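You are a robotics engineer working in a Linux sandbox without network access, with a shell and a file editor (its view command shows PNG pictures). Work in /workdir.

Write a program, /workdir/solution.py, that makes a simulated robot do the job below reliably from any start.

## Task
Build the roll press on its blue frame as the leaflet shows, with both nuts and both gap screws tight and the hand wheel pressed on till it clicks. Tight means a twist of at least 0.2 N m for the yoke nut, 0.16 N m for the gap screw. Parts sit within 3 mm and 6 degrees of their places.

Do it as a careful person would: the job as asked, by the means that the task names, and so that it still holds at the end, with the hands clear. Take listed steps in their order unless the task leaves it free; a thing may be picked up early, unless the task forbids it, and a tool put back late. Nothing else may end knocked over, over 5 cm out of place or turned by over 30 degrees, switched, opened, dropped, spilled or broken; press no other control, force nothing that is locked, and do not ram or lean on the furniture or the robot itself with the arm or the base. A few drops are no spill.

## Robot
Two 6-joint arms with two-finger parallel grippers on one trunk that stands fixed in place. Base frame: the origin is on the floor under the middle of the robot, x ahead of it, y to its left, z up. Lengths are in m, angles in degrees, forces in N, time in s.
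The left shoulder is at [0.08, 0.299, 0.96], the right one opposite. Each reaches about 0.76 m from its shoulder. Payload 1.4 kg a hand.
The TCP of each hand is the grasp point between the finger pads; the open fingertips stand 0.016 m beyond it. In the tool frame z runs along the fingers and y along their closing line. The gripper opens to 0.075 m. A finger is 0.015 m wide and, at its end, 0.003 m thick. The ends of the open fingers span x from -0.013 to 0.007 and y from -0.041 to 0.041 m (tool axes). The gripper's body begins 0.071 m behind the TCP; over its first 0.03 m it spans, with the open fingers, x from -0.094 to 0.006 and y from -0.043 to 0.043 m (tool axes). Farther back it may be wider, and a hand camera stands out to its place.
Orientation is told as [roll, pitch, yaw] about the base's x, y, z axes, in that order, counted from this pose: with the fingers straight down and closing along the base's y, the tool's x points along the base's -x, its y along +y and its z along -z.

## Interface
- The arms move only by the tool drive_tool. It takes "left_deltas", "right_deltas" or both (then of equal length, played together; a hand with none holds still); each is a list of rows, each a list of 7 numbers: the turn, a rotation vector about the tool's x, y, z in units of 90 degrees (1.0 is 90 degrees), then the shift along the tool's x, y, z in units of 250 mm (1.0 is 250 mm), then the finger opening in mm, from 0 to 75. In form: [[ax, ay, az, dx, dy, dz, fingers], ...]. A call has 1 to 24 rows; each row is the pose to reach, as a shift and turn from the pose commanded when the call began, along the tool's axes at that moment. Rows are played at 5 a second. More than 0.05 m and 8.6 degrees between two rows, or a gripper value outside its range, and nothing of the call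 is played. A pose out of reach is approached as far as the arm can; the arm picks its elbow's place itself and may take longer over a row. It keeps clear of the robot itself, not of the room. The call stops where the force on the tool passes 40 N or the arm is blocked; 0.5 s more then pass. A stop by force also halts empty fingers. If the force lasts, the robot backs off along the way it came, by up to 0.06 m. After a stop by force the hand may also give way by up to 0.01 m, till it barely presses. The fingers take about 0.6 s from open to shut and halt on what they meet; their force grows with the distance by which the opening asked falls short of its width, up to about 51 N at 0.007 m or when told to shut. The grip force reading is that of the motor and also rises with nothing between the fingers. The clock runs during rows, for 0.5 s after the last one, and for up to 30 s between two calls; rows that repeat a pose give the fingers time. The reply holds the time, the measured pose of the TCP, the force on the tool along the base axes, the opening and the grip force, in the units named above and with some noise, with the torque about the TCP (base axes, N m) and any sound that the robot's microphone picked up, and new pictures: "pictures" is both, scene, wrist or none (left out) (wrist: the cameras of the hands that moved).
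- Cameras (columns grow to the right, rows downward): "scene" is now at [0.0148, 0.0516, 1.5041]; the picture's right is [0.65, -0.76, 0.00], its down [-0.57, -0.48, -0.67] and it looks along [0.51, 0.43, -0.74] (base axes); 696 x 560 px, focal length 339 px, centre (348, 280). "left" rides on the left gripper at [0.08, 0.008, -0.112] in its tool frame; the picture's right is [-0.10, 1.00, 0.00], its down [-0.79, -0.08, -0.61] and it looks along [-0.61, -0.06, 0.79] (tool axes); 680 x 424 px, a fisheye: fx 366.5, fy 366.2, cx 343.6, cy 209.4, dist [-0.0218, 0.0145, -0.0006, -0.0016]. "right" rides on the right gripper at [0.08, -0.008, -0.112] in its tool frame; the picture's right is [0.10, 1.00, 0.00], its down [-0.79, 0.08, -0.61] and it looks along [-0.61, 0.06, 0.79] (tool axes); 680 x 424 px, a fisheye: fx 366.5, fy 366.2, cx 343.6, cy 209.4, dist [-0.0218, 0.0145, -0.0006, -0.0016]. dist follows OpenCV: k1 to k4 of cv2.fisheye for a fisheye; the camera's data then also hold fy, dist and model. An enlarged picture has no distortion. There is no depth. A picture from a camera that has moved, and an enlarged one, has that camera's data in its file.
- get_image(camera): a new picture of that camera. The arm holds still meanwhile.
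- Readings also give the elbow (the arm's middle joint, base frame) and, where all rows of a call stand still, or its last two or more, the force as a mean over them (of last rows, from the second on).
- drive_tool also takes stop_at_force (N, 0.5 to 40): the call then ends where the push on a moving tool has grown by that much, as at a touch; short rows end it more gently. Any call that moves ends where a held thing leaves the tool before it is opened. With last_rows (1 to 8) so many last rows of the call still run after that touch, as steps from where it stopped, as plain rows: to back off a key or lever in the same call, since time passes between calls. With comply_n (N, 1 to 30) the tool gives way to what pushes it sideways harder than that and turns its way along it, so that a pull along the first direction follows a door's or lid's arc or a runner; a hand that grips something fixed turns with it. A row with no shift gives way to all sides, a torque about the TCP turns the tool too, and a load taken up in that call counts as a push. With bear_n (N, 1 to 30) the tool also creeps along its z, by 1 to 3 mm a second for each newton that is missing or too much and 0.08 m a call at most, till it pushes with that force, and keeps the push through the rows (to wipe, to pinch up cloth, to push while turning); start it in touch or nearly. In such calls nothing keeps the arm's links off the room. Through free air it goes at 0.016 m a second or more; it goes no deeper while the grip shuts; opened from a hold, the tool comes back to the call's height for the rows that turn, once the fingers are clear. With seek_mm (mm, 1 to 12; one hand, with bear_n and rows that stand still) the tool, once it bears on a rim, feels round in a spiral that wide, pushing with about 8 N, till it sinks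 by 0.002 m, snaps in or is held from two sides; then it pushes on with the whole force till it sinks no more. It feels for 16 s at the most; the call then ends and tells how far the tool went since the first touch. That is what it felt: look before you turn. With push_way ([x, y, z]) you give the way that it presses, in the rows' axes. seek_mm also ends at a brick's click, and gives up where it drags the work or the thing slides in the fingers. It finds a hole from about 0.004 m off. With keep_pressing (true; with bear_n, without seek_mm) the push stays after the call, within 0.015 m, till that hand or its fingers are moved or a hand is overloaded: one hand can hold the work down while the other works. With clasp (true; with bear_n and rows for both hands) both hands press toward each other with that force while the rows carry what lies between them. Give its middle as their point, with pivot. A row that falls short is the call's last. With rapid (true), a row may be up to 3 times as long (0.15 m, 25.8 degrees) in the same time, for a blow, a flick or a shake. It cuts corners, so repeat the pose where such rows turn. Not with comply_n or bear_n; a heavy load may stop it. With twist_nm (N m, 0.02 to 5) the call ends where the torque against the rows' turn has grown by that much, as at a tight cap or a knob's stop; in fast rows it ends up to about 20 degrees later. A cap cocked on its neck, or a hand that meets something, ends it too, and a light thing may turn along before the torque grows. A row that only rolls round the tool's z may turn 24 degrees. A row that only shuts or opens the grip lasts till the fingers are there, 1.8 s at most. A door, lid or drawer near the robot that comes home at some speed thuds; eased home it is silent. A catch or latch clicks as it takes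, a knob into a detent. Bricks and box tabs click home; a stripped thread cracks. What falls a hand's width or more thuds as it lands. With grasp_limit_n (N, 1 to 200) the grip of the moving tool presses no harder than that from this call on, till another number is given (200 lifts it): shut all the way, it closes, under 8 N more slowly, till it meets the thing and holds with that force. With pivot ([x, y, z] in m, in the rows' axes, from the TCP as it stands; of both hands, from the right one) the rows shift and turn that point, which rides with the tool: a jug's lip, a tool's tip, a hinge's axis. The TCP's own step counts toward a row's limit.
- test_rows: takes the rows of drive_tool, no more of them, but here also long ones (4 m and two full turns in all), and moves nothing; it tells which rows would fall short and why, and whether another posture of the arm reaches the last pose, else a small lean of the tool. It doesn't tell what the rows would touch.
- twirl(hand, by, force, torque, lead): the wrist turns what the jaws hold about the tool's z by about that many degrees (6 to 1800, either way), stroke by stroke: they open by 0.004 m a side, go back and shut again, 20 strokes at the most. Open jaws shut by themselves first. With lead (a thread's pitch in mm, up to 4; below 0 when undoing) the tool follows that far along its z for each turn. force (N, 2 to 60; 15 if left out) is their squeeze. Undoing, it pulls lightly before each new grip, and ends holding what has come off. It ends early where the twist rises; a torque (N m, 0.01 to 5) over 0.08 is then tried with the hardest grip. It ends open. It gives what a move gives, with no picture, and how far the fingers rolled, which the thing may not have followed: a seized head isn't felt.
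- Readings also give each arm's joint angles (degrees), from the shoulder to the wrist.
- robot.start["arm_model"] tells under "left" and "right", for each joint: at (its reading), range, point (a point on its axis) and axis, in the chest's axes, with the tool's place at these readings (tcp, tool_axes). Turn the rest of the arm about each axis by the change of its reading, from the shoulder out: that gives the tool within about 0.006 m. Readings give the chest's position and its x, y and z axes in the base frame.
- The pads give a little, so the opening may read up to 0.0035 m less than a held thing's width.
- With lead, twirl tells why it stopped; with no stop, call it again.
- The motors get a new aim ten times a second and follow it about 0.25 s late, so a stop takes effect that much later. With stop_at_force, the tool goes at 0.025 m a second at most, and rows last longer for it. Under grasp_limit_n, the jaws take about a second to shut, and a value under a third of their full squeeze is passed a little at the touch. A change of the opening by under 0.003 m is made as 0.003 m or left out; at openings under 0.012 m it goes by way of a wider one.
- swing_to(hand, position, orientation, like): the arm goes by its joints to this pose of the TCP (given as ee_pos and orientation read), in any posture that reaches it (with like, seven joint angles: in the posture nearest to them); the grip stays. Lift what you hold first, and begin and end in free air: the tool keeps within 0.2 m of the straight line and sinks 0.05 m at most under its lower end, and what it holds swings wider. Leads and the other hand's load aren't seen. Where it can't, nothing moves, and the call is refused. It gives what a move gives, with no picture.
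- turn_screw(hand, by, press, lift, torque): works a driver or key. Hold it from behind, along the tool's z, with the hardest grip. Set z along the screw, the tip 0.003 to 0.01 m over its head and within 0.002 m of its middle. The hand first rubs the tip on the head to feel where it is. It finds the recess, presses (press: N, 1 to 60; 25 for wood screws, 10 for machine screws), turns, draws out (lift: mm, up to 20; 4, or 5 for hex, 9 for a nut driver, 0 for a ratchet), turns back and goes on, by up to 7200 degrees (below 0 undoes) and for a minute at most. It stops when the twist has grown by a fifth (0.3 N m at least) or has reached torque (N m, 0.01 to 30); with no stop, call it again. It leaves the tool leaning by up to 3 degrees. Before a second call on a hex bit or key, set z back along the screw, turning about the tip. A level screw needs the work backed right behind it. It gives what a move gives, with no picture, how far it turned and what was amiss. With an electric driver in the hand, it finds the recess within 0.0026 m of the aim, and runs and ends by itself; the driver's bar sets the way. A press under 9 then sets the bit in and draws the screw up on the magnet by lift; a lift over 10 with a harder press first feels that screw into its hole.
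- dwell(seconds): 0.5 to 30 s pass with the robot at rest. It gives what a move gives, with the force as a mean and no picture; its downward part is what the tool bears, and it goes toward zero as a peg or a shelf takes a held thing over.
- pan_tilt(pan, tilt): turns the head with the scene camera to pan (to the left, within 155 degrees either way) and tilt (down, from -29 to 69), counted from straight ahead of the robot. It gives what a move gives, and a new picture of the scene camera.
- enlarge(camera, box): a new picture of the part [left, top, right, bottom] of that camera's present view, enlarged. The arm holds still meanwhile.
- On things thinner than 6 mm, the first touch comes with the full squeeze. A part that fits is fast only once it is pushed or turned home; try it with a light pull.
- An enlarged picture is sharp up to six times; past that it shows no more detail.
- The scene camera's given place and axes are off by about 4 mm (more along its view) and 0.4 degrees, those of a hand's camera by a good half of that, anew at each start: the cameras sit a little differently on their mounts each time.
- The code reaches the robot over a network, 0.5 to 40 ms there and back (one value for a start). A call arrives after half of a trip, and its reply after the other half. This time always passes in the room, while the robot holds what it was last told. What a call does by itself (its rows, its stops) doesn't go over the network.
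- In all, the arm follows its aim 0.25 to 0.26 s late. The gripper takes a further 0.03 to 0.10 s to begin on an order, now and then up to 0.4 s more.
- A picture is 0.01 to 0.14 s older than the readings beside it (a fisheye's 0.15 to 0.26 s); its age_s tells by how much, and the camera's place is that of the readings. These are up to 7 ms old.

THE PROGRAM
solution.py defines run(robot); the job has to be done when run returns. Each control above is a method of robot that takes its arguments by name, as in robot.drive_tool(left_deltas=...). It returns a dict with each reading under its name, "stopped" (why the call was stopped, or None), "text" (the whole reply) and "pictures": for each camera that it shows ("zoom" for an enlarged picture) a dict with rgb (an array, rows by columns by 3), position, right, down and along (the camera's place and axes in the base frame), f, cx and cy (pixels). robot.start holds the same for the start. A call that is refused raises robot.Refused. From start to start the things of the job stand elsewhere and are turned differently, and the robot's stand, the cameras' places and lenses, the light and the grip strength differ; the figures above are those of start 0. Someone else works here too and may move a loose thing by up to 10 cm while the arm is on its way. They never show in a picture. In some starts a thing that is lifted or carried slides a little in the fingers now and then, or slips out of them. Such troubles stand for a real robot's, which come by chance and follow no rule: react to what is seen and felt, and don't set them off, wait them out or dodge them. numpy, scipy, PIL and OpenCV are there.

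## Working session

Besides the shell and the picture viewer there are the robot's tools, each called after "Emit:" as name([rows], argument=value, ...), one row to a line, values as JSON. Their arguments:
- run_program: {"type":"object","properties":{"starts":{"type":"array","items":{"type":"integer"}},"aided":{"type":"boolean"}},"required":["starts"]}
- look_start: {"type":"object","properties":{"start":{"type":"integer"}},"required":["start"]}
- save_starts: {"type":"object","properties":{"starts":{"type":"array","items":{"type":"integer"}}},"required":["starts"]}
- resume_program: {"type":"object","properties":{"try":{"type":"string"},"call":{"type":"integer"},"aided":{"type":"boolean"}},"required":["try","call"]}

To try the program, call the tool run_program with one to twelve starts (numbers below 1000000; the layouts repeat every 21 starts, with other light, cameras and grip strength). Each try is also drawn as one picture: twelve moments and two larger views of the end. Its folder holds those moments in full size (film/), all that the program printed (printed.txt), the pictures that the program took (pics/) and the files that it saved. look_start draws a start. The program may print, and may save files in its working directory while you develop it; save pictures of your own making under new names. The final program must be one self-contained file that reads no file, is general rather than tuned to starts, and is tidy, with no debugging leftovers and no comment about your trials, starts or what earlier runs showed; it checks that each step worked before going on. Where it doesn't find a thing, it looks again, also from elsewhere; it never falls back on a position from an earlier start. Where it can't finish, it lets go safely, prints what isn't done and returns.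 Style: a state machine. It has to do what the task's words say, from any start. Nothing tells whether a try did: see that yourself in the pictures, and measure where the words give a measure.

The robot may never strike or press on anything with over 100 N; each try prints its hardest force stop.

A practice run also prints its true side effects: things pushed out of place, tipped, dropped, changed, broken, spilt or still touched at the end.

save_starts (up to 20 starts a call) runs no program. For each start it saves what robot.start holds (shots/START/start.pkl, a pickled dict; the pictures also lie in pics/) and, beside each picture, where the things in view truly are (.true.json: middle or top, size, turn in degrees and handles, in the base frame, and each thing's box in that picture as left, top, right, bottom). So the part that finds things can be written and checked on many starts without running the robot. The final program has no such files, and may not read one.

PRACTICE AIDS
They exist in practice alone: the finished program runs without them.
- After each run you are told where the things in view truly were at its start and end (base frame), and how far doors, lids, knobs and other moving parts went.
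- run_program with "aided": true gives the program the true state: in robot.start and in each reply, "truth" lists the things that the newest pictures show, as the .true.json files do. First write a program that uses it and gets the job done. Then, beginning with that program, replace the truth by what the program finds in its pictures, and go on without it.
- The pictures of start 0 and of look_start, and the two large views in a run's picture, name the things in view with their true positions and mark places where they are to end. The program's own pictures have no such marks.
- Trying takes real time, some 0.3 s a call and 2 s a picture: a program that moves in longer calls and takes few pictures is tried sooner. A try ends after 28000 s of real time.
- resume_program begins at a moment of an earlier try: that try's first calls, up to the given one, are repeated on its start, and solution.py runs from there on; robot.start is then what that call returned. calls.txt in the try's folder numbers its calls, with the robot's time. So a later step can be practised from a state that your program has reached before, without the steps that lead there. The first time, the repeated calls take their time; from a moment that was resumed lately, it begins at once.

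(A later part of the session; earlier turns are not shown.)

```bash
cd /workdir; grep -v "settled\|locate" runs/061_start242/notes.txt | cut -c1-260 | sed -n '1,75p'
```

```text
[0 0s] == begin left lower half bearing
[4 5s] leaflet 0.379
[4 5s] fingers left 0.93 [ 0.13 -0.35 -4.96 -0.02 -0.15  0.05]
[4 5s] fingers right 0.95 [ 0.93 -0.19  1.96  0.07  0.03 -0.09]
[4 5s] frame [0.59 0.   0.74] -0.188
[4 5s] == survey left lower half bearing
[14 5s] stock 15 of 16 [0.65 0.  ] [('yoke n', [-138, -287], 0.93), ('yoke n', [-61, -347], 0.89), ('feed t', [147, -351], 0.88), ('yoke', [96, 251], 0.85), ('double', [-199, -118], 0.85), ('half b', [-123, 69], 0.84), ('double', [-121, -78], 0.83), ('half b',
[14 5s] == calibrate left lower half bearing
[51 83s] calibrated [('left', array([-7.6 , -0.26,  5.15]), array([-0.54,  0.4 , -0.08, -1.15, -1.54,  1.03])), ('right', array([ 3.99, -1.29,  5.44]), array([-1.15,  0.88,  0.05,  2.06, -1.83,  0.08]))]
[51 83s] == choose left lower half bearing
[51 83s] == search left lower half bearing
[59 100s] stock 15 of 16 [1. 0.] []
[67 140s] stock 15 of 16 [1. 0.] []
[73 154s] stock 16 of 16 [0.72 0.  ] [('half b', [-197, -179], 0.63, [-0.0, 0.0, -1.0]), ('lower ', [-176, 327], 0.5)]
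[73 154s] == choose left lower half bearing
[73 154s] plan left lower half bearing left  (1.7, [('l', 73)], 1) [ 0.5   0.04 -0.87] [ 0.5   0.   -0.87] 22.5
[73 154s] == pick left lower half bearing
[80 193s] part half bearing 0.88 [ 1.98  4.27 -0.02 -0.02  0.1   0.5 ]
[84 197s] part half bearing 0.89 [-1.48 -0.56  0.06 -0.01  0.2  -0.13]
[87 201s] width 24.7 25.0
[88 203s] == carry left lower half bearing
[92 208s] held 0.92 98 [-0.07  0.18  0.31  0.12  0.31 -0.24]
[95 213s] == insert left lower half bearing
[103 221s] dive [-0.58  0.51 68.44  0.31  0.77  0.08] 5.901 [ 0.4  0.1 -0.9]
[103 221s] == lower left lower half bearing
[104 224s] lowered [-0.03  0.22 19.95  0.1   0.3   0.04] 22.5 [ 1.8  -1.49 -0.7 ]
[104 224s] == release left lower half bearing
[106 228s] == inspect left lower half bearing
[108 229s] check left lower half bearing 0.39 29 [ 0.01 -0.3   0.01  0.36  0.03  0.02] 0.39 0.36
[108 229s] == complete left lower half bearing
[108 229s] == choose right lower half bearing
[108 229s] plan right lower half bearing right (1.1, [('r', 73)], 0) [ 0.39  0.31 -0.87] [ 0.5   0.   -0.87] 11.25
[108 229s] == pick right lower half bearing
[116 250s] part half bearing 0.88 [ 6.13  3.91 -0.02  0.03  0.09 -0.49]
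[120 255s] part half bearing 0.86 [-0.17  0.62  0.05  0.09  0.04  0.15]
[121 256s] width 24.7 25.0
[122 258s] == carry right lower half bearing
[126 263s] held 0.92 100 [-0.1  -0.03 -0.12  0.05  0.3   0.25]
[128 266s] == insert right lower half bearing
[136 274s] dive [-0.83  0.02 71.68 -0.36  0.75  0.1 ] 2.723 [-0.8 -0.1 -1.1]
[137 275s] dive [-0.97 -0.17 62.33 -0.66  1.26  0.1 ] 12.068 [ 1.6  -0.29 -1.5 ]
[137 275s] == lower right lower half bearing
[138 278s] lowered [-1.53 -0.76  7.16 -0.18  0.25  0.  ] 11.25 [-1.99 -1.61 -1.1 ]
[138 278s] == release right lower half bearing
[140 282s] == inspect right lower half bearing
[142 283s] check right lower half bearing 0.62 36 [ 0.03  0.02  0.2  -0.04  0.08  0.24] 0.59 0.47
[142 283s] == complete right lower half bearing
[142 283s] == choose lower roll
[142 283s] TROUBLE no arm can bring the lower roll to its place
[142 283s] == recover lower roll
[142 283s] == survey lower roll
[155 294s] stock 14 of 14 [0.   0.64] [('feed t', [147, -351], 0.88), ('lower ', [-156, 286], 0.58)]
[155 294s] == choose lower roll
[155 294s] TROUBLE no arm can bring the lower roll to its place
[155 294s] == recover lower roll
[155 294s] == survey lower roll
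[165 294s] stock 14 of 14 [0.63 0.  ] []
[165 294s] == choose lower roll
[165 294s] TROUBLE no arm can bring the lower roll to its place
[165 294s] == recover lower roll
[165 294s] == survey lower roll
[175 294s] stock 14 of 14 [0.   0.65] []
[175 294s] == choose lower roll
[175 294s] TROUBLE no arm can bring the lower roll to its place
[175 294s] == recover lower roll
[175 294s] == survey lower roll
[185 294s] stock 14 of 14 [0.61 0.  ] []
[185 294s] == choose lower roll
[185 294s] TROUBLE no arm can bring the lower roll to its place
[185 294s] == recover lower roll
[185 294s] == survey lower roll
[195 294s] stock 14 of 14 [0.   0.63] []
[195 294s] == choose lower roll
[195 294s] TROUBLE no arm can bring the lower roll to its place
[195 294s] == recover lower roll
```

```bash
cd /workdir && awk '/== choose right yoke nut/{f=1} f' runs/061_start246/notes.txt | grep -v "settled\|locate" | cut -c1-200 | head -110
```

```text
[608 1074s] == choose right yoke nut
[608 1074s] plan right yoke nut right (1.3, [('r', 43)], 1) [ 0.64  0.   -0.77] [ 0.43  0.48 -0.77] 0.0
[608 1074s] == pick right yoke nut
[615 1089s] part yoke nut 0.63 [-2.43 -2.95 -0.04 -0.01 -0.01 -0.  ]
[619 1094s] part yoke nut 0.71 [ 0.04  1.6  -0.05 -0.07  0.08 -0.  ]
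[622 1098s] width 22.0 23.2
[623 1100s] STOPPED drive_tool stopped in row 8 (right hand): the held thing left the tool; the commanded pose is now the measured one
[623 1100s] TROUBLE a part slipped out of the fingers
[623 1100s] == recover right yoke nut
[623 1100s] == survey right yoke nut
[633 1106s] stock 6 of 6 [] [('yoke n', [-113, -326], 0.87)]
[633 1106s] == choose right yoke nut
[633 1106s] plan right yoke nut right (3.7, [('r', 44)], 2) [ 0.71  0.   -0.71] [ 0.53  0.47 -0.71] 0.0
[633 1106s] == pick right yoke nut
[637 1116s] part yoke nut 0.27 [-6.1  -4.81 -1.64 -0.04  0.   -0.09]
[637 1116s] TROUBLE the yoke nut is not where it was seen
[637 1116s] == recover right yoke nut
[637 1116s] == survey right yoke nut
[647 1122s] stock 6 of 6 [] [('yoke n', [-113, -326], 0.87)]
[647 1122s] == choose right yoke nut
[647 1122s] plan right yoke nut right (6.4, [('r', 45)], 10) [ 0.77  0.   -0.64] [ 0.51  0.57 -0.64] 0.0
[647 1122s] == pick right yoke nut
[651 1133s] part yoke nut 0.37 [-2.41 -4.33 -0.3  -0.04 -0.03  0.  ]
[655 1137s] part yoke nut 0.36 [ 2.62  0.7   0.07 -0.01  0.06  0.  ]
[657 1140s] width 22.0 23.2
[658 1142s] == carry right yoke nut
[662 1148s] held 0.41 63 [-0.53 -0.23  0.06 -0.06  1.89 -0.01]
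[664 1150s] == insert right yoke nut
[674 1160s] dive [-1.52 -0.61 -0.55 -0.8   1.59  0.  ] 10.459 [ 1.04  0.39 -0.41]
[674 1160s] == start_thread right yoke nut
[674 1160s] first stroke 75
[677 1168s] == reach_knob right yoke nut
[677 1168s] winding right [ 0.94  0.   -0.34] [0. 0. 4.] -25.0 75.0
[683 1178s] knob 0.31 [ 0.18  0.07 -1.06 -0.   -0.   -0.  ] 0.0
[684 1180s] == wind right yoke nut
[686 1186s] stroke [-1.83 -1.78  0.69] [-0.1  0.4 -0.6] 0.01 22.3
[688 1197s] stroke [-1.81 -2.76 -0.22] [-1.1  0.2  1.2] -0.0 22.0
[692 1204s] knob 0.35 [ 0.69  0.14 -1.67 -0.    0.02 -0.  ] 0.0
[692 1204s] == tighten right yoke nut
[704 1218s] twists [ 0.    0.   -0.09 -0.04 -0.06 -0.03 -0.06 -0.05]
[709 1221s] knob 0.37 [ 0.1  -0.31 -1.33  0.   -0.   -0.  ] 0.0
[710 1224s] TROUBLE the right yoke nut is not tight
[710 1224s] == recover right yoke nut
[710 1224s] == inspect right yoke nut
[712 1225s] check right yoke nut 0.35 49 [ 0.08 -0.07 -0.67  0.01 -0.06  0.  ] 0.34 0.22
[712 1225s] == reach_knob right yoke nut
[712 1225s] winding right [ 0.94  0.   -0.34] [0. 0. 4.] -25.0 75.0
[717 1230s] knob 0.37 [-1.01  0.36 -0.94 -0.01 -0.04 -0.  ] 0.0
[718 1233s] == wind right yoke nut
[719 1238s] stroke [ 0.52 -1.43  1.66] [-1.1 -0.3 -2. ] -0.02 22.3
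[721 1248s] stroke [-1.17 -2.06 -0.08] [-0.7  0.6 -0.3] -0.02 22.0
[725 1255s] knob 0.36 [ 0.19 -0.25 -1.85  0.01  0.01  0.  ] 0.0
[725 1255s] == tighten right yoke nut
[734 1266s] twists [ 0.    0.   -0.06 -0.05 -0.04 -0.07 -0.07 -0.08]
[739 1269s] knob 0.36 [-0.05  0.22 -1.56 -0.   -0.    0.  ] 0.0
[740 1272s] TROUBLE the right yoke nut is not tight
[740 1272s] == recover right yoke nut
[740 1272s] == inspect right yoke nut
[742 1272s] check right yoke nut 0.36 50 [-0.2   0.29 -0.72 -0.21 -0.26  0.  ] 0.35 0.21
[742 1272s] == reach_knob right yoke nut
[742 1272s] winding right [ 0.94  0.   -0.34] [0. 0. 4.] -25.0 75.0
[748 1280s] knob 0.27 [-0.55  0.22 -1.41 -0.   -0.   -0.  ] -0.723
[749 1282s] == wind right yoke nut
[750 1287s] stroke [-0.02 -1.35  1.21] [ 0.1 -0.9 -0.3] 0.0 22.3
[752 1298s] stroke [-1.05 -2.43  0.02] [ 0.3  1.6 -0.1] -0.01 22.0
[756 1304s] knob 0.33 [ 0.59  0.12 -1.65 -0.    0.   -0.  ] 0.0
[756 1304s] == tighten right yoke nut
[765 1315s] twists [ 0.    0.    0.01 -0.06 -0.07 -0.07 -0.06 -0.03]
[770 1318s] knob 0.33 [-0.05  0.04 -1.73 -0.   -0.01 -0.  ] 0.0
[771 1320s] TROUBLE the right yoke nut is not tight
[771 1320s] == recover right yoke nut
[771 1320s] == inspect right yoke nut
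[773 1322s] check right yoke nut 0.38 53 [-0.07  0.18 -0.76 -0.11 -0.15  0.  ] 0.37 0.23
[773 1322s] == reach_knob right yoke nut
[773 1322s] winding right [ 0.94  0.   -0.34] [0. 0. 4.] -25.0 75.0
[778 1328s] knob 0.4 [-0.58  0.38 -1.35 -0.02 -0.03 -0.  ] 0.0
[779 1330s] == wind right yoke nut
[780 1335s] stroke [-0.52 -1.02  1.36] [ 0.7 -0.2 -0.7] 0.03 22.0
[782 1346s] stroke [-3.03 -2.1  -0.35] [-2.3   0.09 -0.6 ] -0.04 22.0
[786 1352s] knob 0.34 [ 0.16  0.18 -1.59 -0.01 -0.02 -0.  ] 0.0
[786 1352s] == tighten right yoke nut
[795 1363s] twists [ 0.    0.   -0.06 -0.06 -0.03 -0.07 -0.07 -0.06]
[800 1366s] knob 0.32 [ 0.41 -0.38 -1.68  0.01  0.01  0.  ] 0.0
[801 1368s] TROUBLE the right yoke nut is not tight
[801 1368s] == recover right yoke nut
[801 1368s] == inspect right yoke nut
[803 1370s] check right yoke nut 0.38 45 [ 0.17 -0.29 -0.82  0.14  0.02 -0.  ] 0.36 0.21
[803 1370s] == reach_knob right yoke nut
[803 1370s] winding right [ 0.94  0.   -0.34] [0. 0. 4.] -25.0 75.0
[808 1375s] knob 0.35 [ 0.15 -0.13 -1.13 -0.   -0.02  0.  ] 0.0
[809 1378s] == wind right yoke nut
[810 1383s] stroke [ 0.33 -1.06  1.18] [-0.8 -0.7 -0.8] -0.01 22.3
[812 1393s] stroke [-3.2  -1.67  0.02] [-1.   0.8  0.7] -0.01 22.3
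[816 1399s] knob 0.33 [ 0.48  0.07 -1.64 -0.    0.01 -0.  ] 0.0
[816 1399s] == tighten right yoke nut
[825 1410s] twists [ 0.    0.   -0.07 -0.04 -0.06 -0.08 -0.06 -0.06]
[830 1413s] knob 0.38 [ 0.19  0.06 -1.61  0.    0.01  0.  ] 0.0
[831 1416s] TROUBLE the right yoke nut is not tight
[831 1416s] == recover right yoke nut
[831 1416s] == inspect right yoke nut
[833 1417s] check right yoke nut 0.4 48 [-0.06  0.09 -0.85 -0.07 -0.15  0.  ] 0.38 0.22
[833 1417s] == reach_knob right yoke nut
[833 1417s] winding right [ 0.94  0.   -0.34] [0. 0. 4.] -25.0 75.0
[838 1423s] knob 0.27 [-0.34  0.06 -1.41 -0.01 -0.01  0.  ] -0.854
[839 1425s] == wind right yoke nut
[840 1431s] stroke [-0.36 -1.42  1.14] [ 1.3 -0.1 -0.6] -0.02 22.3
[843 1442s] stroke [-2.19 -2.04  0.34] [-1.6 -0.8 -0.1] -0.05 22.0
[847 1449s] knob 0.31 [ 0.63  0.09 -1.58  0.    0.02 -0.  ] 0.0
[847 1449s] == tighten right yoke nut
[856 1460s] twists [ 0.    0.   -0.06 -0.08 -0.04 -0.09 -0.08 -0.02]
```

```bash
cd /workdir && awk '/== choose rear feed/{f=1} f' runs/061_start250/notes.txt | grep -v "settled" | cut -c1-200 | head -120
```

```text
[915 1996s] == choose rear feed table
[915 1996s] plan rear feed table spare (28.1, [('r', 27), ('l', 212)], 14) [ 0.51  0.27 -0.82] [ 0.57  0.   -0.82] 0.0
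[915 1996s] == pick rear feed table
[919 2005s]   locate 0.91 [ 1.84  0.48 -1.24 -0.23 -0.34  0.67] chi 2.4
[919 2005s] part feed table 0.91 [ 1.35  0.29 -0.09 -0.17 -0.25  0.64]
[924 2011s]   locate 0.64 [-3.35 -3.73 -0.75 -0.22 -0.12 -0.56] chi 3.3
[924 2011s] part feed table 0.64 [-2.39 -2.58 -0.08 -0.18 -0.1  -0.47]
[927 2014s] width 53.3 54.0
[928 2017s] == carry rear feed table
[930 2023s] == lay_down rear feed table
[932 2024s] held 0.77 127 [ 2.13 -0.04 -0.2  -0.16 -0.67  0.31]
[936 2031s] == choose rear feed table
[936 2031s] plan rear feed table rear  (23.2, [('l', 212)], 22) [ 0.73  0.   -0.68] [ 0.73  0.   -0.68] 0.0
[936 2031s] == pick rear feed table
[944 2051s]   locate 0.56 [ 2.11 -2.48  0.48  0.03 -0.07  0.24] chi 1.1
[944 2051s] part feed table 0.56 [ 1.78 -2.02  0.02  0.03 -0.05  0.24]
[948 2055s]   locate 0.55 [-2.55 -2.64 -0.18 -0.05 -0.07 -0.31] chi 1.2
[948 2055s] part feed table 0.55 [-1.93 -1.97 -0.02 -0.03 -0.06 -0.25]
[953 2062s] width 52.9 54.0
[954 2064s] == carry rear feed table
[958 2071s]   locate 0.7 [-2.11 -4.74  0.38 -0.14 -0.06 -0.09] chi 4.4
[959 2071s] held 0.46 70 [ 0.34  0.97 -0.06  0.42 -0.77 -0.53]
[959 2071s] == slide_on rear feed table
[962 2078s]   locate 0.5 [ 1.41  0.47  0.13 -0.02 -0.06  0.02] chi 0.2
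[966 2084s]   locate 0.5 [-0.34 -1.55  0.4   0.    0.05 -0.13] chi 1.3
[966 2084s] lined [ 0.82  0.35  8.46  0.08  0.4  -0.11] 24.594 
[967 2088s]   swept [-1.48  1.39  6.61  0.08  0.48 -0.1 ] 29.582 [-2.91  1.89  0.3 ] 
[968 2089s]   swept [-0.82  0.92  6.08  0.16  0.6  -0.11] 27.305 [-4.01  1.68  1.  ] 
[969 2090s]   swept [ 1.06 -0.37  6.26  0.07  0.46 -0.13] 24.271 [-0.79 -1.3   3.7 ] 
[970 2091s]   swept [ 0.43 -0.1   1.53  0.18  0.7  -0.12] 24.499 [ 0.9 -0.9 -0.2] 
[972 2092s]   locate 0.53 [ 0.4  -0.34 -1.39 -0.01 -0.   -0.11] chi 0.5
[972 2092s] dive [ 0.02  0.31  2.73  0.19  0.71 -0.06] 6.87 [ 1.18 -0.54  0.39] 
[972 2092s] == release rear feed table
[973 2094s] == pat rear feed table
[979 2103s] patted 11.0 8.716 [ 4.71 -0.96 15.55] [ 1.9  -1.19 -0.3 ] 
[980 2108s] == inspect rear feed table
[982 2109s]   locate 0.72 [-0.43  0.88  0.63 -0.15  0.09  0.14] chi 1.1
[982 2109s] check rear feed table 0.0 0 [0. 0. 0. 0. 0. 0.] 0.0 0.0
[986 2120s] check rear feed table 0.02 1 [ 0.    0.    0.01  0.    0.   -0.  ] 0.02 0.02
[991 2129s]   locate 0.75 [-0.51  0.11  0.32 -0.11 -0.07  0.04] chi 0.6
[991 2129s] check rear feed table 0.0 0 [0. 0. 0. 0. 0. 0.] 0.0 0.0
[991 2129s] == survey rear feed table
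[1002 2139s] stock 3 of 3 [] [('feed t', [212, 108], 0.71, [-0.0, 0.0, -1.0])]
[1002 2139s] == choose rear feed table
[1002 2139s] plan rear feed table spare (29.1, [('r', 29), ('l', 212)], 15) [ 0.61 -0.36 -0.71] [ 0.71  0.   -0.71] 0.0
[1002 2139s] == pick rear feed table
[1008 2155s]   locate 0.74 [-3.28  2.34 -0.3   0.16  0.04 -0.23] chi 1.4
[1008 2155s] part feed table 0.74 [-2.36  1.37 -0.02  0.11  0.02 -0.15]
[1012 2160s]   locate 0.61 [ 3.07 -2.76 -0.51  0.25  0.05  0.22] chi 2.3
[1012 2160s] part feed table 0.61 [ 2.2  -1.87 -0.06  0.18  0.04  0.14]
[1029 2179s] TROUBLE the fingers do not get round the feed table
[1029 2179s] == recover rear feed table
[1029 2179s] == survey rear feed table
[1040 2188s] stock 3 of 3 [] []
[1040 2188s] == choose rear feed table
[1040 2188s] plan rear feed table spare (29.3, [('r', 63), ('l', 212)], 15) [ 0.61 -0.36 -0.71] [ 0.71  0.   -0.71] 0.0
[1040 2188s] == pick rear feed table
[1046 2204s]   locate 0.81 [-2.6   2.86 -1.26  0.08  0.51 -0.35] chi 3.7
[1046 2204s] part feed table 0.81 [-1.67  1.82 -0.09  0.05  0.37 -0.28]
[1050 2209s]   locate 0.57 [ 1.25 -2.75 -0.04  0.22  0.08 -0.32] chi 1.1
[1050 2209s] part feed table 0.57 [ 0.77 -1.97  0.    0.17  0.06 -0.37]
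[1053 2213s] width 53.3 54.0
[1054 2215s] == carry rear feed table
[1056 2222s] == lay_down rear feed table
[1058 2223s] held 0.64 102 [-1.23 -0.05  0.3   0.05  1.62 -0.11]
[1064 2232s] == choose rear feed table
[1064 2232s] plan rear feed table rear  (23.1, [('l', 212)], 16) [ 0.73  0.   -0.68] [ 0.73  0.   -0.68] 0.0
[1064 2232s] == pick rear feed table
[1072 2252s]   locate 0.55 [ 1.82 -2.24  0.71 -0.   -0.07  0.41] chi 1.1
[1072 2252s] part feed table 0.55 [ 1.52 -1.87  0.03  0.   -0.06  0.41]
[1076 2256s]   locate 0.52 [-1.85 -2.    0.18 -0.05 -0.06 -0.32] chi 0.7
[1076 2256s] part feed table 0.52 [-1.38 -1.54  0.02 -0.04 -0.05 -0.28]
[1079 2260s] width 52.7 54.0
[1080 2262s] == carry rear feed table
[1083 2269s]   locate 0.72 [-2.2  -3.58  0.15 -0.08  0.02 -0.15] chi 2.6
[1084 2269s] held 0.6 98 [ 0.95  0.08 -0.16 -0.32 -0.42 -0.47]
[1084 2269s] == slide_on rear feed table
[1088 2277s]   locate 0.43 [ 1.37 -1.14  0.15 -0.03 -0.04 -0.1 ] chi 0.6
[1088 2277s] lined [-2.53  1.58 17.    0.36  0.44  0.25] 25.82 
[1089 2280s]   swept [-1.17  0.52  3.89  0.06  0.05  0.33] 30.399 [-3.41  2.99 -0.8 ] 
[1091 2281s]   locate 0.55 [-1.52  0.27 -1.92 -0.01  0.07 -0.06] chi 0.8
[1091 2281s] dive [0.26 0.29 5.83 0.07 0.01 0.36] 3.775 [-3.02  2.1  -0.22] 
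[1091 2281s] == release rear feed table
[1092 2284s] == pat rear feed table
[1095 2288s] patted 6.0 3.017 [ 4.9  -0.42  6.86] [-3.2   0.89  0.1 ] 
[1096 2293s] == inspect rear feed table
[1098 2294s]   locate 0.72 [ 0.17  0.15  1.08 -0.18  0.01  0.08] chi 1.0
[1098 2294s] check rear feed table 0.0 0 [0. 0. 0. 0. 0. 0.] 0.0 0.0
[1102 2305s] check rear feed table 0.57 37 [-0.04  0.1  -0.24 -0.22 -0.04  0.09] 0.53 0.21
[1107 2315s]   locate 0.72 [-0.28  0.41  0.24 -0.09 -0.03  0.04] chi 0.4
[1107 2315s] check rear feed table 0.0 0 [0. 0. 0. 0. 0. 0.] 0.0 0.0
[1107 2315s] == survey rear feed table
[1118 2325s] stock 3 of 3 [] [('feed t', [117, -27], 0.56, [0.9, 0.0, 0.4])]
[1118 2325s] == choose rear feed table
[1118 2325s] TROUBLE no arm can bring the rear feed table to its place
[1118 2325s] == recover rear feed table
[1118 2325s] == survey rear feed table
[1126 2325s] stock 3 of 3 [] []
[1126 2325s] == choose rear feed table
[1126 2325s] TROUBLE no arm can bring the rear feed table to its place
[1126 2325s] == recover rear feed table
[1126 2325s] == survey rear feed table
[1134 2325s] stock 3 of 3 [] []
[1134 2325s] == choose rear feed table
[1134 2325s] TROUBLE no arm can bring the rear feed table to its place
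[1134 2325s] == recover rear feed table
[1134 2325s] == survey rear feed table
[1142 2325s] stock 3 of 3 [] []
[1142 2325s] == choose rear feed table
[1142 2325s] TROUBLE no arm can bring the rear feed table to its place
[1142 2325s] == recover rear feed table
[1142 2325s] == survey rear feed table
[1150 2325s] stock 3 of 3 [] []
[1150 2325s] == choose rear feed table
[1150 2325s] TROUBLE no arm can bring the rear feed table to its place
[1150 2325s] == recover rear feed table
[1150 2325s] == finish rear feed table
```

```bash
cd /workdir && for r in runs/061_*; do echo "--- $r"; awk '/== choose rear feed/{f=1} /== choose hand wheel/{f=0} f' $r/notes.txt | grep "patted\|check\|dive\|TROUBLE\|STOPPED\|plan rear feed table rear\|poor" | cut -c1-130; done
```

```text
--- runs/061_start240
[955 2000s] plan rear feed table rear  (26.1, [('r', 213)], 15) [ 0.72  0.17 -0.67] [ 0.74  0.   -0.67] 2.143
[977 2037s] STOPPED dwell stopped (right hand): the arm was blocked (hand on something outside); the commanded pose is now the mea
[981 2040s] dive [ 1.36 -1.06  2.2   0.46 -0.53  0.53] 7.4 [2.59 1.89 2.98] 
[986 2048s] patted 6.0 2.855 [ 1.58 -1.22 -3.22] [-3.38 -2.53 -0.4 ] 
[990 2056s] check rear feed table 0.0 0 [0. 0. 0. 0. 0. 0.] 0.0 0.0
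[994 2066s] check rear feed table 0.92 60 [-0.03  0.07 -0.03 -0.34 -0.07  0.39] 0.86 0.22
[1025 2110s] dive [-0.95 -0.5   1.53 -0.24  0.56 -0.19] 8.072 [ 0.  -0.5 -1.8]
[1030 2117s] patted 6.0 14.112 [ 1.3  -2.54 -1.07] [-0.7   0.09  1.2 ] 
[1033 2120s] check front feed table 0.78 139 [-0.24  0.02  0.56  0.01 -0.74 -0.49] 0.78 0.27
--- runs/061_start241
[912 2050s] plan rear feed table rear  (22.7, [('l', 212)], 19) [ 0.73  0.   -0.68] [ 0.73  0.   -0.68] 0.0
[944 2105s] dive [-0.52  0.01  4.15  0.34  0.47  0.18] 5.45 [-3.75  2.82 -0.35] 
[948 2112s] patted 6.0 17.929 [ 0.47 -0.11  4.93] [-4.1  2.8 -0.7] 
[951 2118s] check rear feed table 0.0 0 [0. 0. 0. 0. 0. 0.] 0.0 0.0
[955 2128s] check rear feed table 0.92 60 [-0.04  0.   -0.09  0.5  -0.09 -0.54] 0.85 0.23
[987 2173s] dive [ 0.28 -0.44  1.09  0.04  0.8   0.08] 8.511 [-0.4 -0.9 -2.3]
[991 2178s] patted 6.0 15.24 [ 2.44 -0.94 -1.23] [-1.6 -0.5  1.1] 
[994 2182s] check front feed table 0.91 167 [-0.22  0.1   0.05 -0.07 -0.68 -0.28] 0.9 0.16
--- runs/061_start242
--- runs/061_start243
[961 2183s] plan rear feed table rear  (27.5, [('l', 214)], 17) [ 0.75  0.   -0.66] [ 0.75  0.   -0.66] 3.214
[988 2234s] dive [-0.65  0.32  4.4  -0.52  0.58 -0.3 ] 5.207 [-3.38  2.12 -0.28] 
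[992 2240s] patted 6.0 11.716 [0.54 1.75 0.39] [ 1.4  -0.39 -0.6 ] 
[995 2246s] check rear feed table 0.0 0 [0. 0. 0. 0. 0. 0.] 0.0 0.0
[999 2256s] check rear feed table 0.92 59 [-0.04 -0.18 -0.25  0.28 -0.04  0.09] 0.85 0.16
[1027 2295s] dive [ 0.05 -0.45  8.65  0.33  0.43  0.02] -0.066 [-3.29 -1.61  0.9 ]
[1028 2296s] dive [ 0.15 -0.58  8.34  0.29  0.43 -0.03] -0.413 [-4.09 -1.92  1.8 ]
[1029 2298s] dive [-0.3  -0.5   0.31  0.17  0.81 -0.08] 9.287 [-0.4 -0.6 -1. ]
[1033 2303s] patted 6.0 19.235 [ 2.01 -1.85 -0.5 ] [-0.99 -1.2   1.6 ] 
[1036 2307s] check front feed table 0.82 131 [ 0.06 -0.14  0.16  0.1  -0.63 -0.55] 0.81 0.41
--- runs/061_start244
[927 1971s] plan rear feed table rear  (31.6, [('r', 215)], 13) [ 0.76 -0.12 -0.64] [ 0.77  0.   -0.64] 4.286
[952 2013s] dive [ 4.49  3.   11.59  1.28 -0.96  0.09] -1.981 [-1.66 -0.69  2.27] 
[965 2034s] dive [ 4.95  1.91 10.4   0.73 -1.29 -0.02] -0.794 [1.65 1.29 4.46] 
[976 2054s] dive [ 9.04  0.55  3.08  1.25 -1.71 -0.19] 6.529 [ 2.51  0.89 -0.1 ] 
[997 2086s] dive [ 4.53  1.74 10.17  0.94 -1.19 -0.04] -0.559 [-2.82 -1.56  1.23] 
[1007 2100s] dive [ 6.62  3.36  9.73  0.6  -2.13 -0.41] -0.115 [-3.23 -2.01  0.84] 
[1014 2110s] dive [ 7.21  2.17  9.74  1.08 -1.68  0.33] -0.127 [1.39 1.01 4.99] 
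[1025 2126s] dive [ 8.9   2.54 -0.11  1.72 -1.93 -0.55] 9.727 [-2.16 -1.68 -0.83] 
[1031 2135s] TROUBLE the rear feed table has slid in the fingers
[1040 2152s] plan rear feed table rear  (28.9, [('l', 214)], 23) [ 0.75  0.   -0.66] [ 0.75  0.   -0.66] 3.214
[1065 2199s] dive [-0.54  0.36  3.88 -0.25  0.58 -0.03] 5.722 [-3.3   1.96 -0.62] 
[1069 2206s] patted 6.0 17.762 [ 0.58  1.41 -0.64] [0.2 0.4 1.4] 
[1072 2212s] check rear feed table 0.0 0 [0. 0. 0. 0. 0. 0.] 0.0 0.0
[1076 2222s] check rear feed table 0.89 58 [-0.03 -0.14 -0.16  0.35 -0.06 -0.23] 0.83 0.22
[1107 2264s] dive [ 1.07 -0.04  7.5   0.77  0.27 -0.06] 2.099 [-0.6 -0.8 -0.5]
[1108 2265s] dive [ 1.14  0.14  0.55  0.64  0.44 -0.02] 9.055 [-1.7 -0.9 -1.2]
[1112 2271s] patted 6.0 14.364 [ 1.6  -2.05 -1.1 ] [-0.4 -0.3  0.6] 
[1115 2274s] check front feed table 0.92 168 [-0.13  0.27  0.14 -0.05 -0.65 -0.31] 0.88 0.2
--- runs/061_start245
[909 2065s] plan rear feed table rear  (26.3, [('l', 213)], 19) [ 0.74  0.   -0.67] [ 0.74  0.   -0.67] 2.143
[933 2112s] dive [0.64 0.9  1.98 0.13 1.05 0.28] 7.628 [-3.25  2.23 -0.71] 
[937 2118s] patted 6.0 8.703 [ 4.98  0.77 -1.1 ] [ 2.9  -0.99  1.8 ] 
[940 2125s] check rear feed table 0.0 0 [0. 0. 0. 0. 0. 0.] 0.0 0.0
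[944 2135s] check rear feed table 0.92 60 [-0.03 -0.04 -0.14 -0.08 -0.04  0.18] 0.86 0.22
[969 2171s] dive [0.69 0.56 8.3  0.13 0.43 0.21] 1.303 [-1.  -1.1 -1.3]
[970 2172s] dive [ 0.99  0.1   0.9  -0.14  0.59  0.1 ] 8.44 [ 2.6   1.01 -0.1 ]
[974 2177s] patted 6.0 19.738 [ 0.7   0.33 -0.79] [ 0.  -0.5  1.1] 
[977 2180s] check front feed table 0.92 170 [-0.13  0.13  0.22 -0.08 -0.61  0.5 ] 0.89 0.29
--- runs/061_start246
--- runs/061_start247
[973 2085s] plan rear feed table rear  (21.4, [('l', 211)], 17) [ 0.72  0.   -0.69] [ 0.72  0.   -0.69] 0.0
[1010 2151s] dive [ 1.48 -0.16 -0.65 -0.71 -0.55  0.45] 10.254 [-10.79   6.41   2.94] 
[1014 2157s] patted 6.0 21.46 [ 0.63  1.93 -6.  ] [-7.4  3.7  1.4] 
[1018 2165s] check rear feed table 0.0 0 [0. 0. 0. 0. 0. 0.] 0.0 0.0
[1022 2175s] check rear feed table 0.92 59 [-0.31 -0.25  0.59  0.35 -0.27 -0.01] 0.85 0.21
[1048 2212s] dive [-0.17 -0.04  3.09  0.33  0.95  0.07] 6.509 [ 0.   1.1 -1.5]
[1053 2219s] patted 6.0 14.823 [ 0.96 -0.6  -0.57] [-1.1 -0.8  1.1] 
[1056 2222s] check front feed table 0.9 188 [-0.3   0.28  0.99 -0.12 -0.65 -0.09] 0.88 0.29
--- runs/061_start248
[899 1985s] plan rear feed table rear  (32.2, [('r', 215)], 13) [ 0.73 -0.24 -0.64] [ 0.77  0.   -0.64] 4.286
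[934 2039s] dive [ 1.63 -0.37  1.04 -0.17 -0.05 -0.18] 8.56 [0.26 0.2  0.22] 
[938 2046s] patted 6.0 9.241 [ 3.06  0.31 -1.23] [0.21 0.7  0.3 ] 
[942 2054s] check rear feed table 0.0 0 [0. 0. 0. 0. 0. 0.] 0.0 0.0
[946 2064s] check rear feed table 0.92 59 [-0.04  0.06 -0.21 -0.18 -0.02  0.14] 0.85 0.21
[982 2113s] dive [ 0.   -0.34  5.55 -0.1   0.41 -0.04] 4.053 [ 0.19 -0.6  -0.8 ]
[987 2120s] patted 6.0 18.659 [-2.37 -1.9  -0.74] [-1.51 -1.39  1.7 ] 
[990 2124s] check front feed table 0.9 154 [-0.03 -0.18  0.47  0.   -0.66  0.27] 0.9 0.23
--- runs/061_start249
[903 2071s] TROUBLE the feed table is not where it was seen
[937 2120s] plan rear feed table rear  (23.8, [('l', 212)], 22) [ 0.73  0.   -0.68] [ 0.73  0.   -0.68] 0.0
[962 2169s] dive [ 0.2   0.31  5.06 -0.03  0.43 -0.13] 4.544 [-3.51  1.87 -0.57] 
[966 2175s] patted 6.0 2.523 [2.02 1.73 0.4 ] [-3.29  1.62 -0.1 ] 
[969 2182s] check rear feed table 0.0 0 [0. 0. 0. 0. 0. 0.] 0.0 0.0
[973 2192s] check rear feed table 0.92 59 [-0.01 -0.05 -0.05  0.04 -0.05 -0.04] 0.86 0.19
[983 2208s] TROUBLE the feed table is not where it was seen
[1025 2261s] dive [-0.46 -0.52  6.83  0.05  0.23  0.11] 2.568 [ 0.01  1.4  -0.2 ]
[1026 2262s] dive [-0.56 -0.29  2.71  0.03  0.31  0.17] 6.885 [ 0.5 -0.1 -2. ]
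[1031 2268s] patted 6.0 20.689 [ 1.21 -1.71  0.29] [-0.2 -0.1  0.6] 
[1034 2272s] check front feed table 0.83 112 [-0.01  0.2   0.27  0.09 -1.62  0.17] 0.69 0.31
--- runs/061_start250
[936 2031s] plan rear feed table rear  (23.2, [('l', 212)], 22) [ 0.73  0.   -0.68] [ 0.73  0.   -0.68] 0.0
[972 2092s] dive [ 0.02  0.31  2.73  0.19  0.71 -0.06] 6.87 [ 1.18 -0.54  0.39] 
[979 2103s] patted 11.0 8.716 [ 4.71 -0.96 15.55] [ 1.9  -1.19 -0.3 ] 
[982 2109s] check rear feed table 0.0 0 [0. 0. 0. 0. 0. 0.] 0.0 0.0
[986 2120s] check rear feed table 0.02 1 [ 0.    0.    0.01  0.    0.   -0.  ] 0.02 0.02
[991 2129s] check rear feed table 0.0 0 [0. 0. 0. 0. 0. 0.] 0.0 0.0
[1029 2179s] TROUBLE the fingers do not get round the feed table
[1064 2232s] plan rear feed table rear  (23.1, [('l', 212)], 16) [ 0.73  0.   -0.68] [ 0.73  0.   -0.68] 0.0
[1091 2281s] dive [0.26 0.29 5.83 0.07 0.01 0.36] 3.775 [-3.02  2.1  -0.22] 
[1095 2288s] patted 6.0 3.017 [ 4.9  -0.42  6.86] [-3.2   0.89  0.1 ] 
[1098 2294s] check rear feed table 0.0 0 [0. 0. 0. 0. 0. 0.] 0.0 0.0
[1102 2305s] check rear feed table 0.57 37 [-0.04  0.1  -0.24 -0.22 -0.04  0.09] 0.53 0.21
[1107 2315s] check rear feed table 0.0 0 [0. 0. 0. 0. 0. 0.] 0.0 0.0
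[1118 2325s] TROUBLE no arm can bring the rear feed table to its place
[1126 2325s] TROUBLE no arm can bring the rear feed table to its place
[1134 2325s] TROUBLE no arm can bring the rear feed table to its place
[1142 2325s] TROUBLE no arm can bring the rear feed table to its place
[1150 2325s] TROUBLE no arm can bring the rear feed table to its place
--- runs/061_start251
[985 2133s] plan rear feed table rear  (23.8, [('l', 212)], 23) [ 0.73  0.   -0.68] [ 0.73  0.   -0.68] 0.0
[1019 2193s] dive [ 0.12 -0.14  4.5   0.26  0.47  0.21] 5.097 [-3.32  2.37 -0.29] 
[1026 2204s] patted 11.0 4.949 [ 1.45 -1.44  1.26] [-2.42  1.68 -1.1 ] 
[1029 2210s] check rear feed table 0.0 0 [0. 0. 0. 0. 0. 0.] 0.0 0.0
[1033 2220s] check rear feed table 0.92 59 [-0.04 -0.02 -0.12  0.24 -0.06 -0.25] 0.86 0.25
[1060 2260s] dive [ 1.39 -0.32  8.52  0.53  0.4   0.09] 0.952 [-0.6  -0.41 -0.3 ]
[1061 2261s] dive [ 2.05 -0.03  1.06  0.51  0.38  0.01] 8.541 [ 1.99  0.72 -1.8 ]
[1065 2266s] patted 6.0 15.583 [ 0.68 -0.58 -0.84] [ 0.  -0.4  0. ] 
[1068 2269s] check front feed table 0.82 152 [ 0.04  0.07  0.32 -0.02 -0.79 -0.19] 0.82 0.27
```

```bash
cd /workdir && cat src/g_find.py; cat w/k.py
```

```text
# ---------------------------------------------------------------- finding things on the bench

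class Look:
    """How a kind of part is recognised: the colour, place and size of its most striking patch, the steps in which
    its turn on the bench is tried, and the merit from which a fit counts."""

    def __init__(self, colour, patch, size, step, sure=0.5):
        self.colour, self.patch, self.size, self.step, self.sure = colour, np.array(patch) * MM, size * MM, step * DEG, sure


class Part:
    """A loose part, on the bench or on a stand."""

    def __init__(self, kind, T, stand=None, merit=1.0):
        self.kind, self.T, self.stand, self.merit = kind, T, stand, merit

    def middle(self):
        return apply(self.T, self.kind.shape.middle)

    def certain(self):
        return self.merit > 1.35 * LOOKS[self.kind].sure

    def solids(self):
        return [(self.kind.shape, self.T)] + [(self.stand, footing(self.T))] * bool(self.stand)

    def overlaps(self, other):
        return norm(self.middle() - other.middle()) < 15 * MM or min(gap(*solid, other.solids()) for solid in self.solids()) < -3 * MM


GEAR = Look("black", (0, 85, 0), 22, 3, 0.38)
LOOKS = {HALF: Look("bronze", (0, 0, 9), 30, 15), DOUBLE: Look("bronze", (0, 0, 17), 30, 15), NUT: Look("bronze", (0, 0, 11), 30, 15),
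         YOKE: Look("yellow", (0, 62, 6), 44, 5), SCREW: Look("red", (0, 0, 46), 28, 10), TABLE: Look("white", (0, 0, 27), 44, 10),
         WHEEL: Look("black", (0, 10, 0), 40, 10), LOWER_ROLL: GEAR, UPPER_ROLL: GEAR}
BENCH_AREA = np.array([[-0.27, -0.55], [0.28, 0.48]])  # where parts are sought, in the frame's axes
BENCH_HEIGHT = 0.74  # of a usual workbench; the fit of the frame tells the true one


def scale_at(view, point):
    """Pixels per metre at a point."""
    return view.f[0] / norm(point - view.T[:3, 3])


def hidden(view, point, blockers):
    return any(shape.hides(apply(inv(T), view.T[:3, 3]), apply(inv(T), [point]), grow)[0] for shape, T, grow in blockers)


def footing(T):
    """The level pose on the bench under T, turned as its y axis is."""
    return pose((T[0, 3], T[1, 3], 0), rot(np.arctan2(-T[0, 1], T[1, 1]) * EZ))


def patches(view, colour, size, height):
    """The places on the bench where a patch of this colour and size stands out in the picture, each after its merit."""
    cell = 2 * MM
    axes = [np.arange(BENCH_AREA[0, i], BENCH_AREA[1, i], cell) for i in range(2)]
    ground = np.stack(np.broadcast_arrays(axes[0][:, None], axes[1], height), -1)
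    uv = view.project(ground)
    seen = view.inside(uv, 5)
    image = sample(view.smooth(1.5), uv)
    plain = likeness(image, "grey")
    if (seen & (plain > 0.5)).sum() < 200:
        return []
    light = np.log(image.mean(-1) + 15)
    light -= np.median(light[seen & (plain > 0.5)])
    mask = {"white": plain * ramp(light, 0.12, 0.3), "black": plain * ramp(light, -0.45, -0.85)}.get(colour, likeness(image, colour))

    def blurred(values, width):
        return cv2.GaussianBlur(values.astype(np.float32), (0, 0), width / cell)

    inner = blurred(mask, 0.3 * size)
    around = [np.roll(inner, np.rint(0.8 * size / cell * p).astype(int), (0, 1)) for p in polygon(12, 1)]
    merit = inner - np.max([np.minimum(a, b) for a, b in zip(around[:6], around[6:])], 0)
    bench = blurred(plain * (np.abs(light + 0.08) < 0.28), 0.03)
    peaks = (inner == cv2.dilate(inner, np.ones((7, 7)))) & (merit > 0.2) & (bench > 0.22) & seen
    return list(zip(merit[peaks] - 0.5 * np.abs(uv[peaks] / view.extent - 0.5).max(1), ground[peaks]))


def spill(view, shape, T, colour):
    """How much of the shape's colour lies right beside its silhouette."""
    outlines = [cv2.convexHull(view.project(apply(T, c)).astype(np.float32))[:, 0] for c in shape.corners]
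    width = max(2, int(1.5 * MM * scale_at(view, T[:3, 3])))
    low = np.clip(np.vstack(outlines).min(0).astype(int) - 4 * width, 0, view.extent - 2)
    high = np.clip(np.vstack(outlines).max(0).astype(int) + 4 * width, low + 1, view.extent)
    mask = np.zeros((high - low)[::-1], np.uint8)
    for outline in outlines:
        cv2.fillConvexPoly(mask, np.rint(outline - low).astype(np.int32), 1)
    away = cv2.distanceTransform(1 - mask, cv2.DIST_L2, 3)
    beside = view.smooth(0.7)[low[1]:high[1], low[0]:high[0]][(away > width) & (away <= 3 * width)]
    return float(likeness(beside, colour).mean()) if len(beside) else 0.0


def grooved(view, T, height):
    """Whether a face of a bearing shows the lights and shades of a groove."""
    face = np.stack(np.broadcast_arrays(np.linspace(-11, 11, 23), np.array([[-6], [0], [6]]), height), -1) * MM
    light = sample(view.smooth(0.7), view.project(apply(T, face))).mean((0, 2)) + 15
    return light.max() > 1.3 * light.min()


def rough_poses(view, kind, rest, patch, blockers):
    """The two poses of a lying part that suit a patch best, each with its merit."""
    look, scale = LOOKS[kind], scale_at(view, patch)
    spot = apply(rest.T, look.patch)
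    centre = view.on_level(view.project(patch), spot[2])
    tries = []
    for yaw in np.arange(0, rest.period - 1e-6, look.step):
        T = pose(centre, rot(yaw * EZ)) @ pose(-spot) @ rest.T
        shift, merit = best_slide(view, [(kind.shape, T)], blockers, 0.4 * look.size * scale, 1.3 * MM * scale)
        tries.append((merit, shifted(T, view.on_level(view.project(centre) + shift, centre[2]) - centre)))
    return sorted(tries, key=lambda t: -t[0])[:2]


def fitted_part(view, kind, rest, T, blockers):
    """The part that lies near T, with the merit of its fit."""
    blockers = blockers + [(rest.stand, footing(T), 0)] * bool(rest.stand)
    prior, reach = np.linalg.inv(kind.doubt(T, 5, 10, 1)), max(5, 3 * MM * scale_at(view, T[:3, 3]))
    fit = max((fit_pose(kind.shape, T @ spin, prior, [view], blockers, reach) for spin in [np.eye(4)] + kind.spins), key=lambda f: f.merit)
    merit = fit.merit - 0.05 * (not rest.usual)
    if LOOKS[kind].colour in ("bronze", "red"):
        merit -= 1.5 * spill(view, kind.shape, fit.T, LOOKS[kind].colour)
    if rest.stand:
        merit -= 0.2 * ramp(spill(view, kind.shape, fit.T, "green"), 0.06, 0.01)
    return Part(kind, kind.levelled(T, fit.T), rest.stand, merit)


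def identify(view, kinds, patch, blockers):
    """The part of one of these kinds that lies at a patch; None if the picture shows none surely."""
    blockers = [b for b in blockers if norm((b[1][:3, 3] - patch)[:2]) < b[0].size + 0.2]
    parts, least = [], 0.25
    for usual in (True, False):
        if not any(part.certain() for part in parts):
            tries = [(merit, kind, rest, T) for kind in kinds for rest in kind.rests if rest.usual == usual
                     for merit, T in rough_poses(view, kind, rest, patch, blockers)]
            least = max([least] + [0.75 * t[0] for t in tries])
            parts += [fitted_part(view, *t[1:], blockers) for t in tries if t[0] > least]
    part = max(parts, key=lambda p: p.merit, default=None)
    note("   tried", [(p.kind.name[:4], p.T[2, :3].round(1).tolist(), round(p.merit, 2)) for p in sorted(parts, key=lambda p: -p.merit)[:4]]) if VERBOSE else None  # DEV
    if part is None or part.merit < LOOKS[part.kind].sure:
        return None
    if part.kind is HALF and abs(part.T[2, 2]) > 0.9:
        upright = part.T[2, 2] > 0
        if grooved(view, part.T, HALF_HIGH * upright) != upright:
            part.T = part.T @ turned(np.eye(4), HALF.shape.middle, np.pi * EY)
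    if part.kind is YOKE and part.T[0, 0] < 0:
        part.T = part.T @ pose(R=rot(np.pi * EZ))
    return part


def long_end(view, T, blockers):
    """How well the picture shows the upper roll's long end on the roll at T; None if that end is not in view."""
    if seen_edges(SHAFT, T, view, blockers)[4].sum() < 0.4 * seen_edges(SHAFT, T, view, [])[4].sum() + 5:
        return None
    return fit_pose(SHAFT, T, spread(1, 0.3), [view], blockers, 2 * MM * scale_at(view, T[:3, 3])).share


def measure_roll(roll, close_up, blockers):
    """Refit a roll in a picture of its own, and tell how well that shows a long end."""
    view = close_up(around(roll.T[:3, 3], 0.12, (-0.02, 0.02)))
    if view is None:
        return 0.25
    roll.T = fitted_part(view, roll.kind, roll.kind.rests[roll.stand is None], roll.T, blockers).T
    end = long_end(view, roll.T, blockers)
    return 0.25 if end is None else end


def detect(views, wanted, blockers):
    """The parts in the pictures, the likeliest first; `wanted` lists a kind for each that is sought.
    Every roll counts as the lower one."""
    found = []
    for colour, size in sorted({(LOOKS[k].colour, LOOKS[k].size) for k in wanted}, key=lambda g: (g[0], g[1])):
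        sought = [k for k in wanted if (LOOKS[k].colour, LOOKS[k].size) == (colour, size)]
        rivals = [k for k in KINDS if LOOKS[k] in [LOOKS[other] for other in sought] and k is not UPPER_ROLL]
        height = apply(rivals[0].rests[0].T, LOOKS[rivals[0]].patch)[2]
        seeds = [(merit, patch, view) for view in views for merit, patch in patches(view, colour, size, height)]
        tried = []
        for _, patch, view in sorted(seeds, key=lambda seed: -seed[0]):
            if sum(part.certain() and part.kind in rivals for part in found) >= len(sought):
                break
            known = blockers + [(shape, T, 2 * MM) for part in found if part.certain() for shape, T in part.solids()]
            if sum(norm(patch - p) < 0.3 * size for p in tried) < 2 and not hidden(view, patch, known):
                tried.append(patch)
                part = identify(view, rivals, patch, blockers)
                if part and not any(other.merit > part.merit and part.overlaps(other) for other in found):
                    found = [other for other in found if not part.overlaps(other)] + [part]
    return sorted(found, key=lambda part: -part.merit)


def enlarged(robot, wide, points):
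    """The part of the scene camera's picture that holds the points, posed as `wide` is; None if they are outside."""
    uv = wide.project(points)
    low, high = np.maximum(uv.min(0), 0), np.minimum(uv.max(0), wide.extent)
    if (high - low).min() < 30:
        return None
    view = View(robot.enlarge(camera="scene", box=np.r_[low, high].astype(int).tolist())["pictures"]["zoom"])
    return view.at(wide.T @ inv(wide.told) @ view.told)


def around(point, radius, heights=(0, 0.06)):
    """The corners of a box about a point."""
    radius = np.broadcast_to(radius, 2)
    return np.array([point + (i * radius[0], j * radius[1], z) for i in (-1, 1) for j in (-1, 1) for z in heights])


def find_frame(robot, wide):
    """The blue frame's pose in the robot's base frame, with its front toward the robot; None if it is not in view."""
    mask = cv2.morphologyEx((likeness(wide.smooth(0.7), "blue") > 0.5).astype(np.uint8), cv2.MORPH_CLOSE, np.ones((3, 3)))
    _, _, stats, centres = cv2.connectedComponentsWithStats(mask)
    for blob in 1 + np.argsort(-stats[1:, cv2.CC_STAT_AREA]):
        spot = wide.on_level(centres[blob], BENCH_HEIGHT + 0.025) - 0.025 * EZ
        if norm(spot[:2]) > 1.1 or stats[blob, cv2.CC_STAT_AREA] / scale_at(wide, spot) ** 2 < 0.008:
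            continue
        view = enlarged(robot, wide, around(spot, 0.14, (0, 0.1)))
        if view is None:
            continue
        scale, tries = scale_at(view, spot), []
        for yaw in np.arctan2(spot[1], spot[0]) + np.arange(-88, 90, 4) * DEG:
            T = pose(spot, rot(yaw * EZ))
            shift, merit = best_slide(view, [(FRAME, T)], [], 0.04 * scale, 2.5 * MM * scale)
            tries.append((merit, shifted(T, view.on_level(view.project(spot) + shift, spot[2]) - spot)))
        T = max(tries, key=lambda t: t[0])[1]
        fit = fit_pose(FRAME, T, spread(25, (0.4, 0.4, 4)), [view], [], 8 * MM * scale)
        if fit.share > 0.5:
            return fit.T
    return None


def find_leaflet(view):
    """The leaflet's pose behind the frame: the line on the bench at which its light paper begins."""
    light = np.log(view.smooth(0.7).mean(-1) + 15)
    places = np.stack(np.meshgrid(np.arange(0.1, 0.34, 0.003), np.arange(-0.2, 0.2, 0.01), 0), -1).reshape(-1, 1, 3)
    tries = []
    for yaw in np.arange(-25, 25) * DEG:
        R = rot(yaw * EZ)
        line = places + np.linspace(-0.21, 0.21, 22)[:, None] * R[:, 1]
        paper, bench = (sample(light, view.project(line + x * MM * R[:, 0])) for x in (5, -7))
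        merits = np.minimum(paper - bench, 0.4).mean(1)
        tries.append((merits.max(), pose(places[merits.argmax(), 0], R)))
    note("leaflet", max(t[0] for t in tries))  # DEV
    return max(tries, key=lambda t: t[0])[1]
"""k.py cols scale RUN:n,n ...  -> draws kept fits (prior in red, fit in green)"""
exec(open('/workdir/w/dev.py').read())
cols,scale=int(sys.argv[1]),float(sys.argv[2]); ims=[]; names=[]
for a in sys.argv[3:]:
    run,ns=a.split(':')
    for n in ns.split(','):
        for f in sorted(glob.glob(f'/workdir/runs/{run}/k{int(n):04d}_*.pkl')):
            shape,T,info,v,bl,search,fit=loadkept(f)
            im=(255*(v.rgb/255)**.8).astype(np.uint8)[:,:,::-1].copy()
            for P,col in ((T,(0,0,255)),(fit.T,(0,255,0))):
                for q in seen_edges(shape,P,v,bl)[1]: cv2.circle(im,(int(q[0]*16),int(q[1]*16)),14,col,-1,cv2.LINE_AA,4)
            im=cv2.resize(im[::-1,::-1] if v.told[2,3]<1.4 else im,None,fx=scale*600/im.shape[0],fy=scale*600/im.shape[0],interpolation=cv2.INTER_AREA)
            cv2.putText(im,f"{run[-3:]} {os.path.basename(f)[1:-4]} {fit.share:.2f}",(3,14),0,.5,(0,255,255),1); ims.append(im)
h=max(i.shape[0] for i in ims); w=max(i.shape[1] for i in ims)
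ims=[cv2.copyMakeBorder(i,0,h-i.shape[0],0,w-i.shape[1],0) for i in ims]; ims+=[ims[0]*0]*(-len(ims)%cols)
cv2.imwrite('/workdir/w/m1.png',np.vstack([np.hstack(ims[i:i+cols]) for i in range(0,len(ims),cols)]))
```

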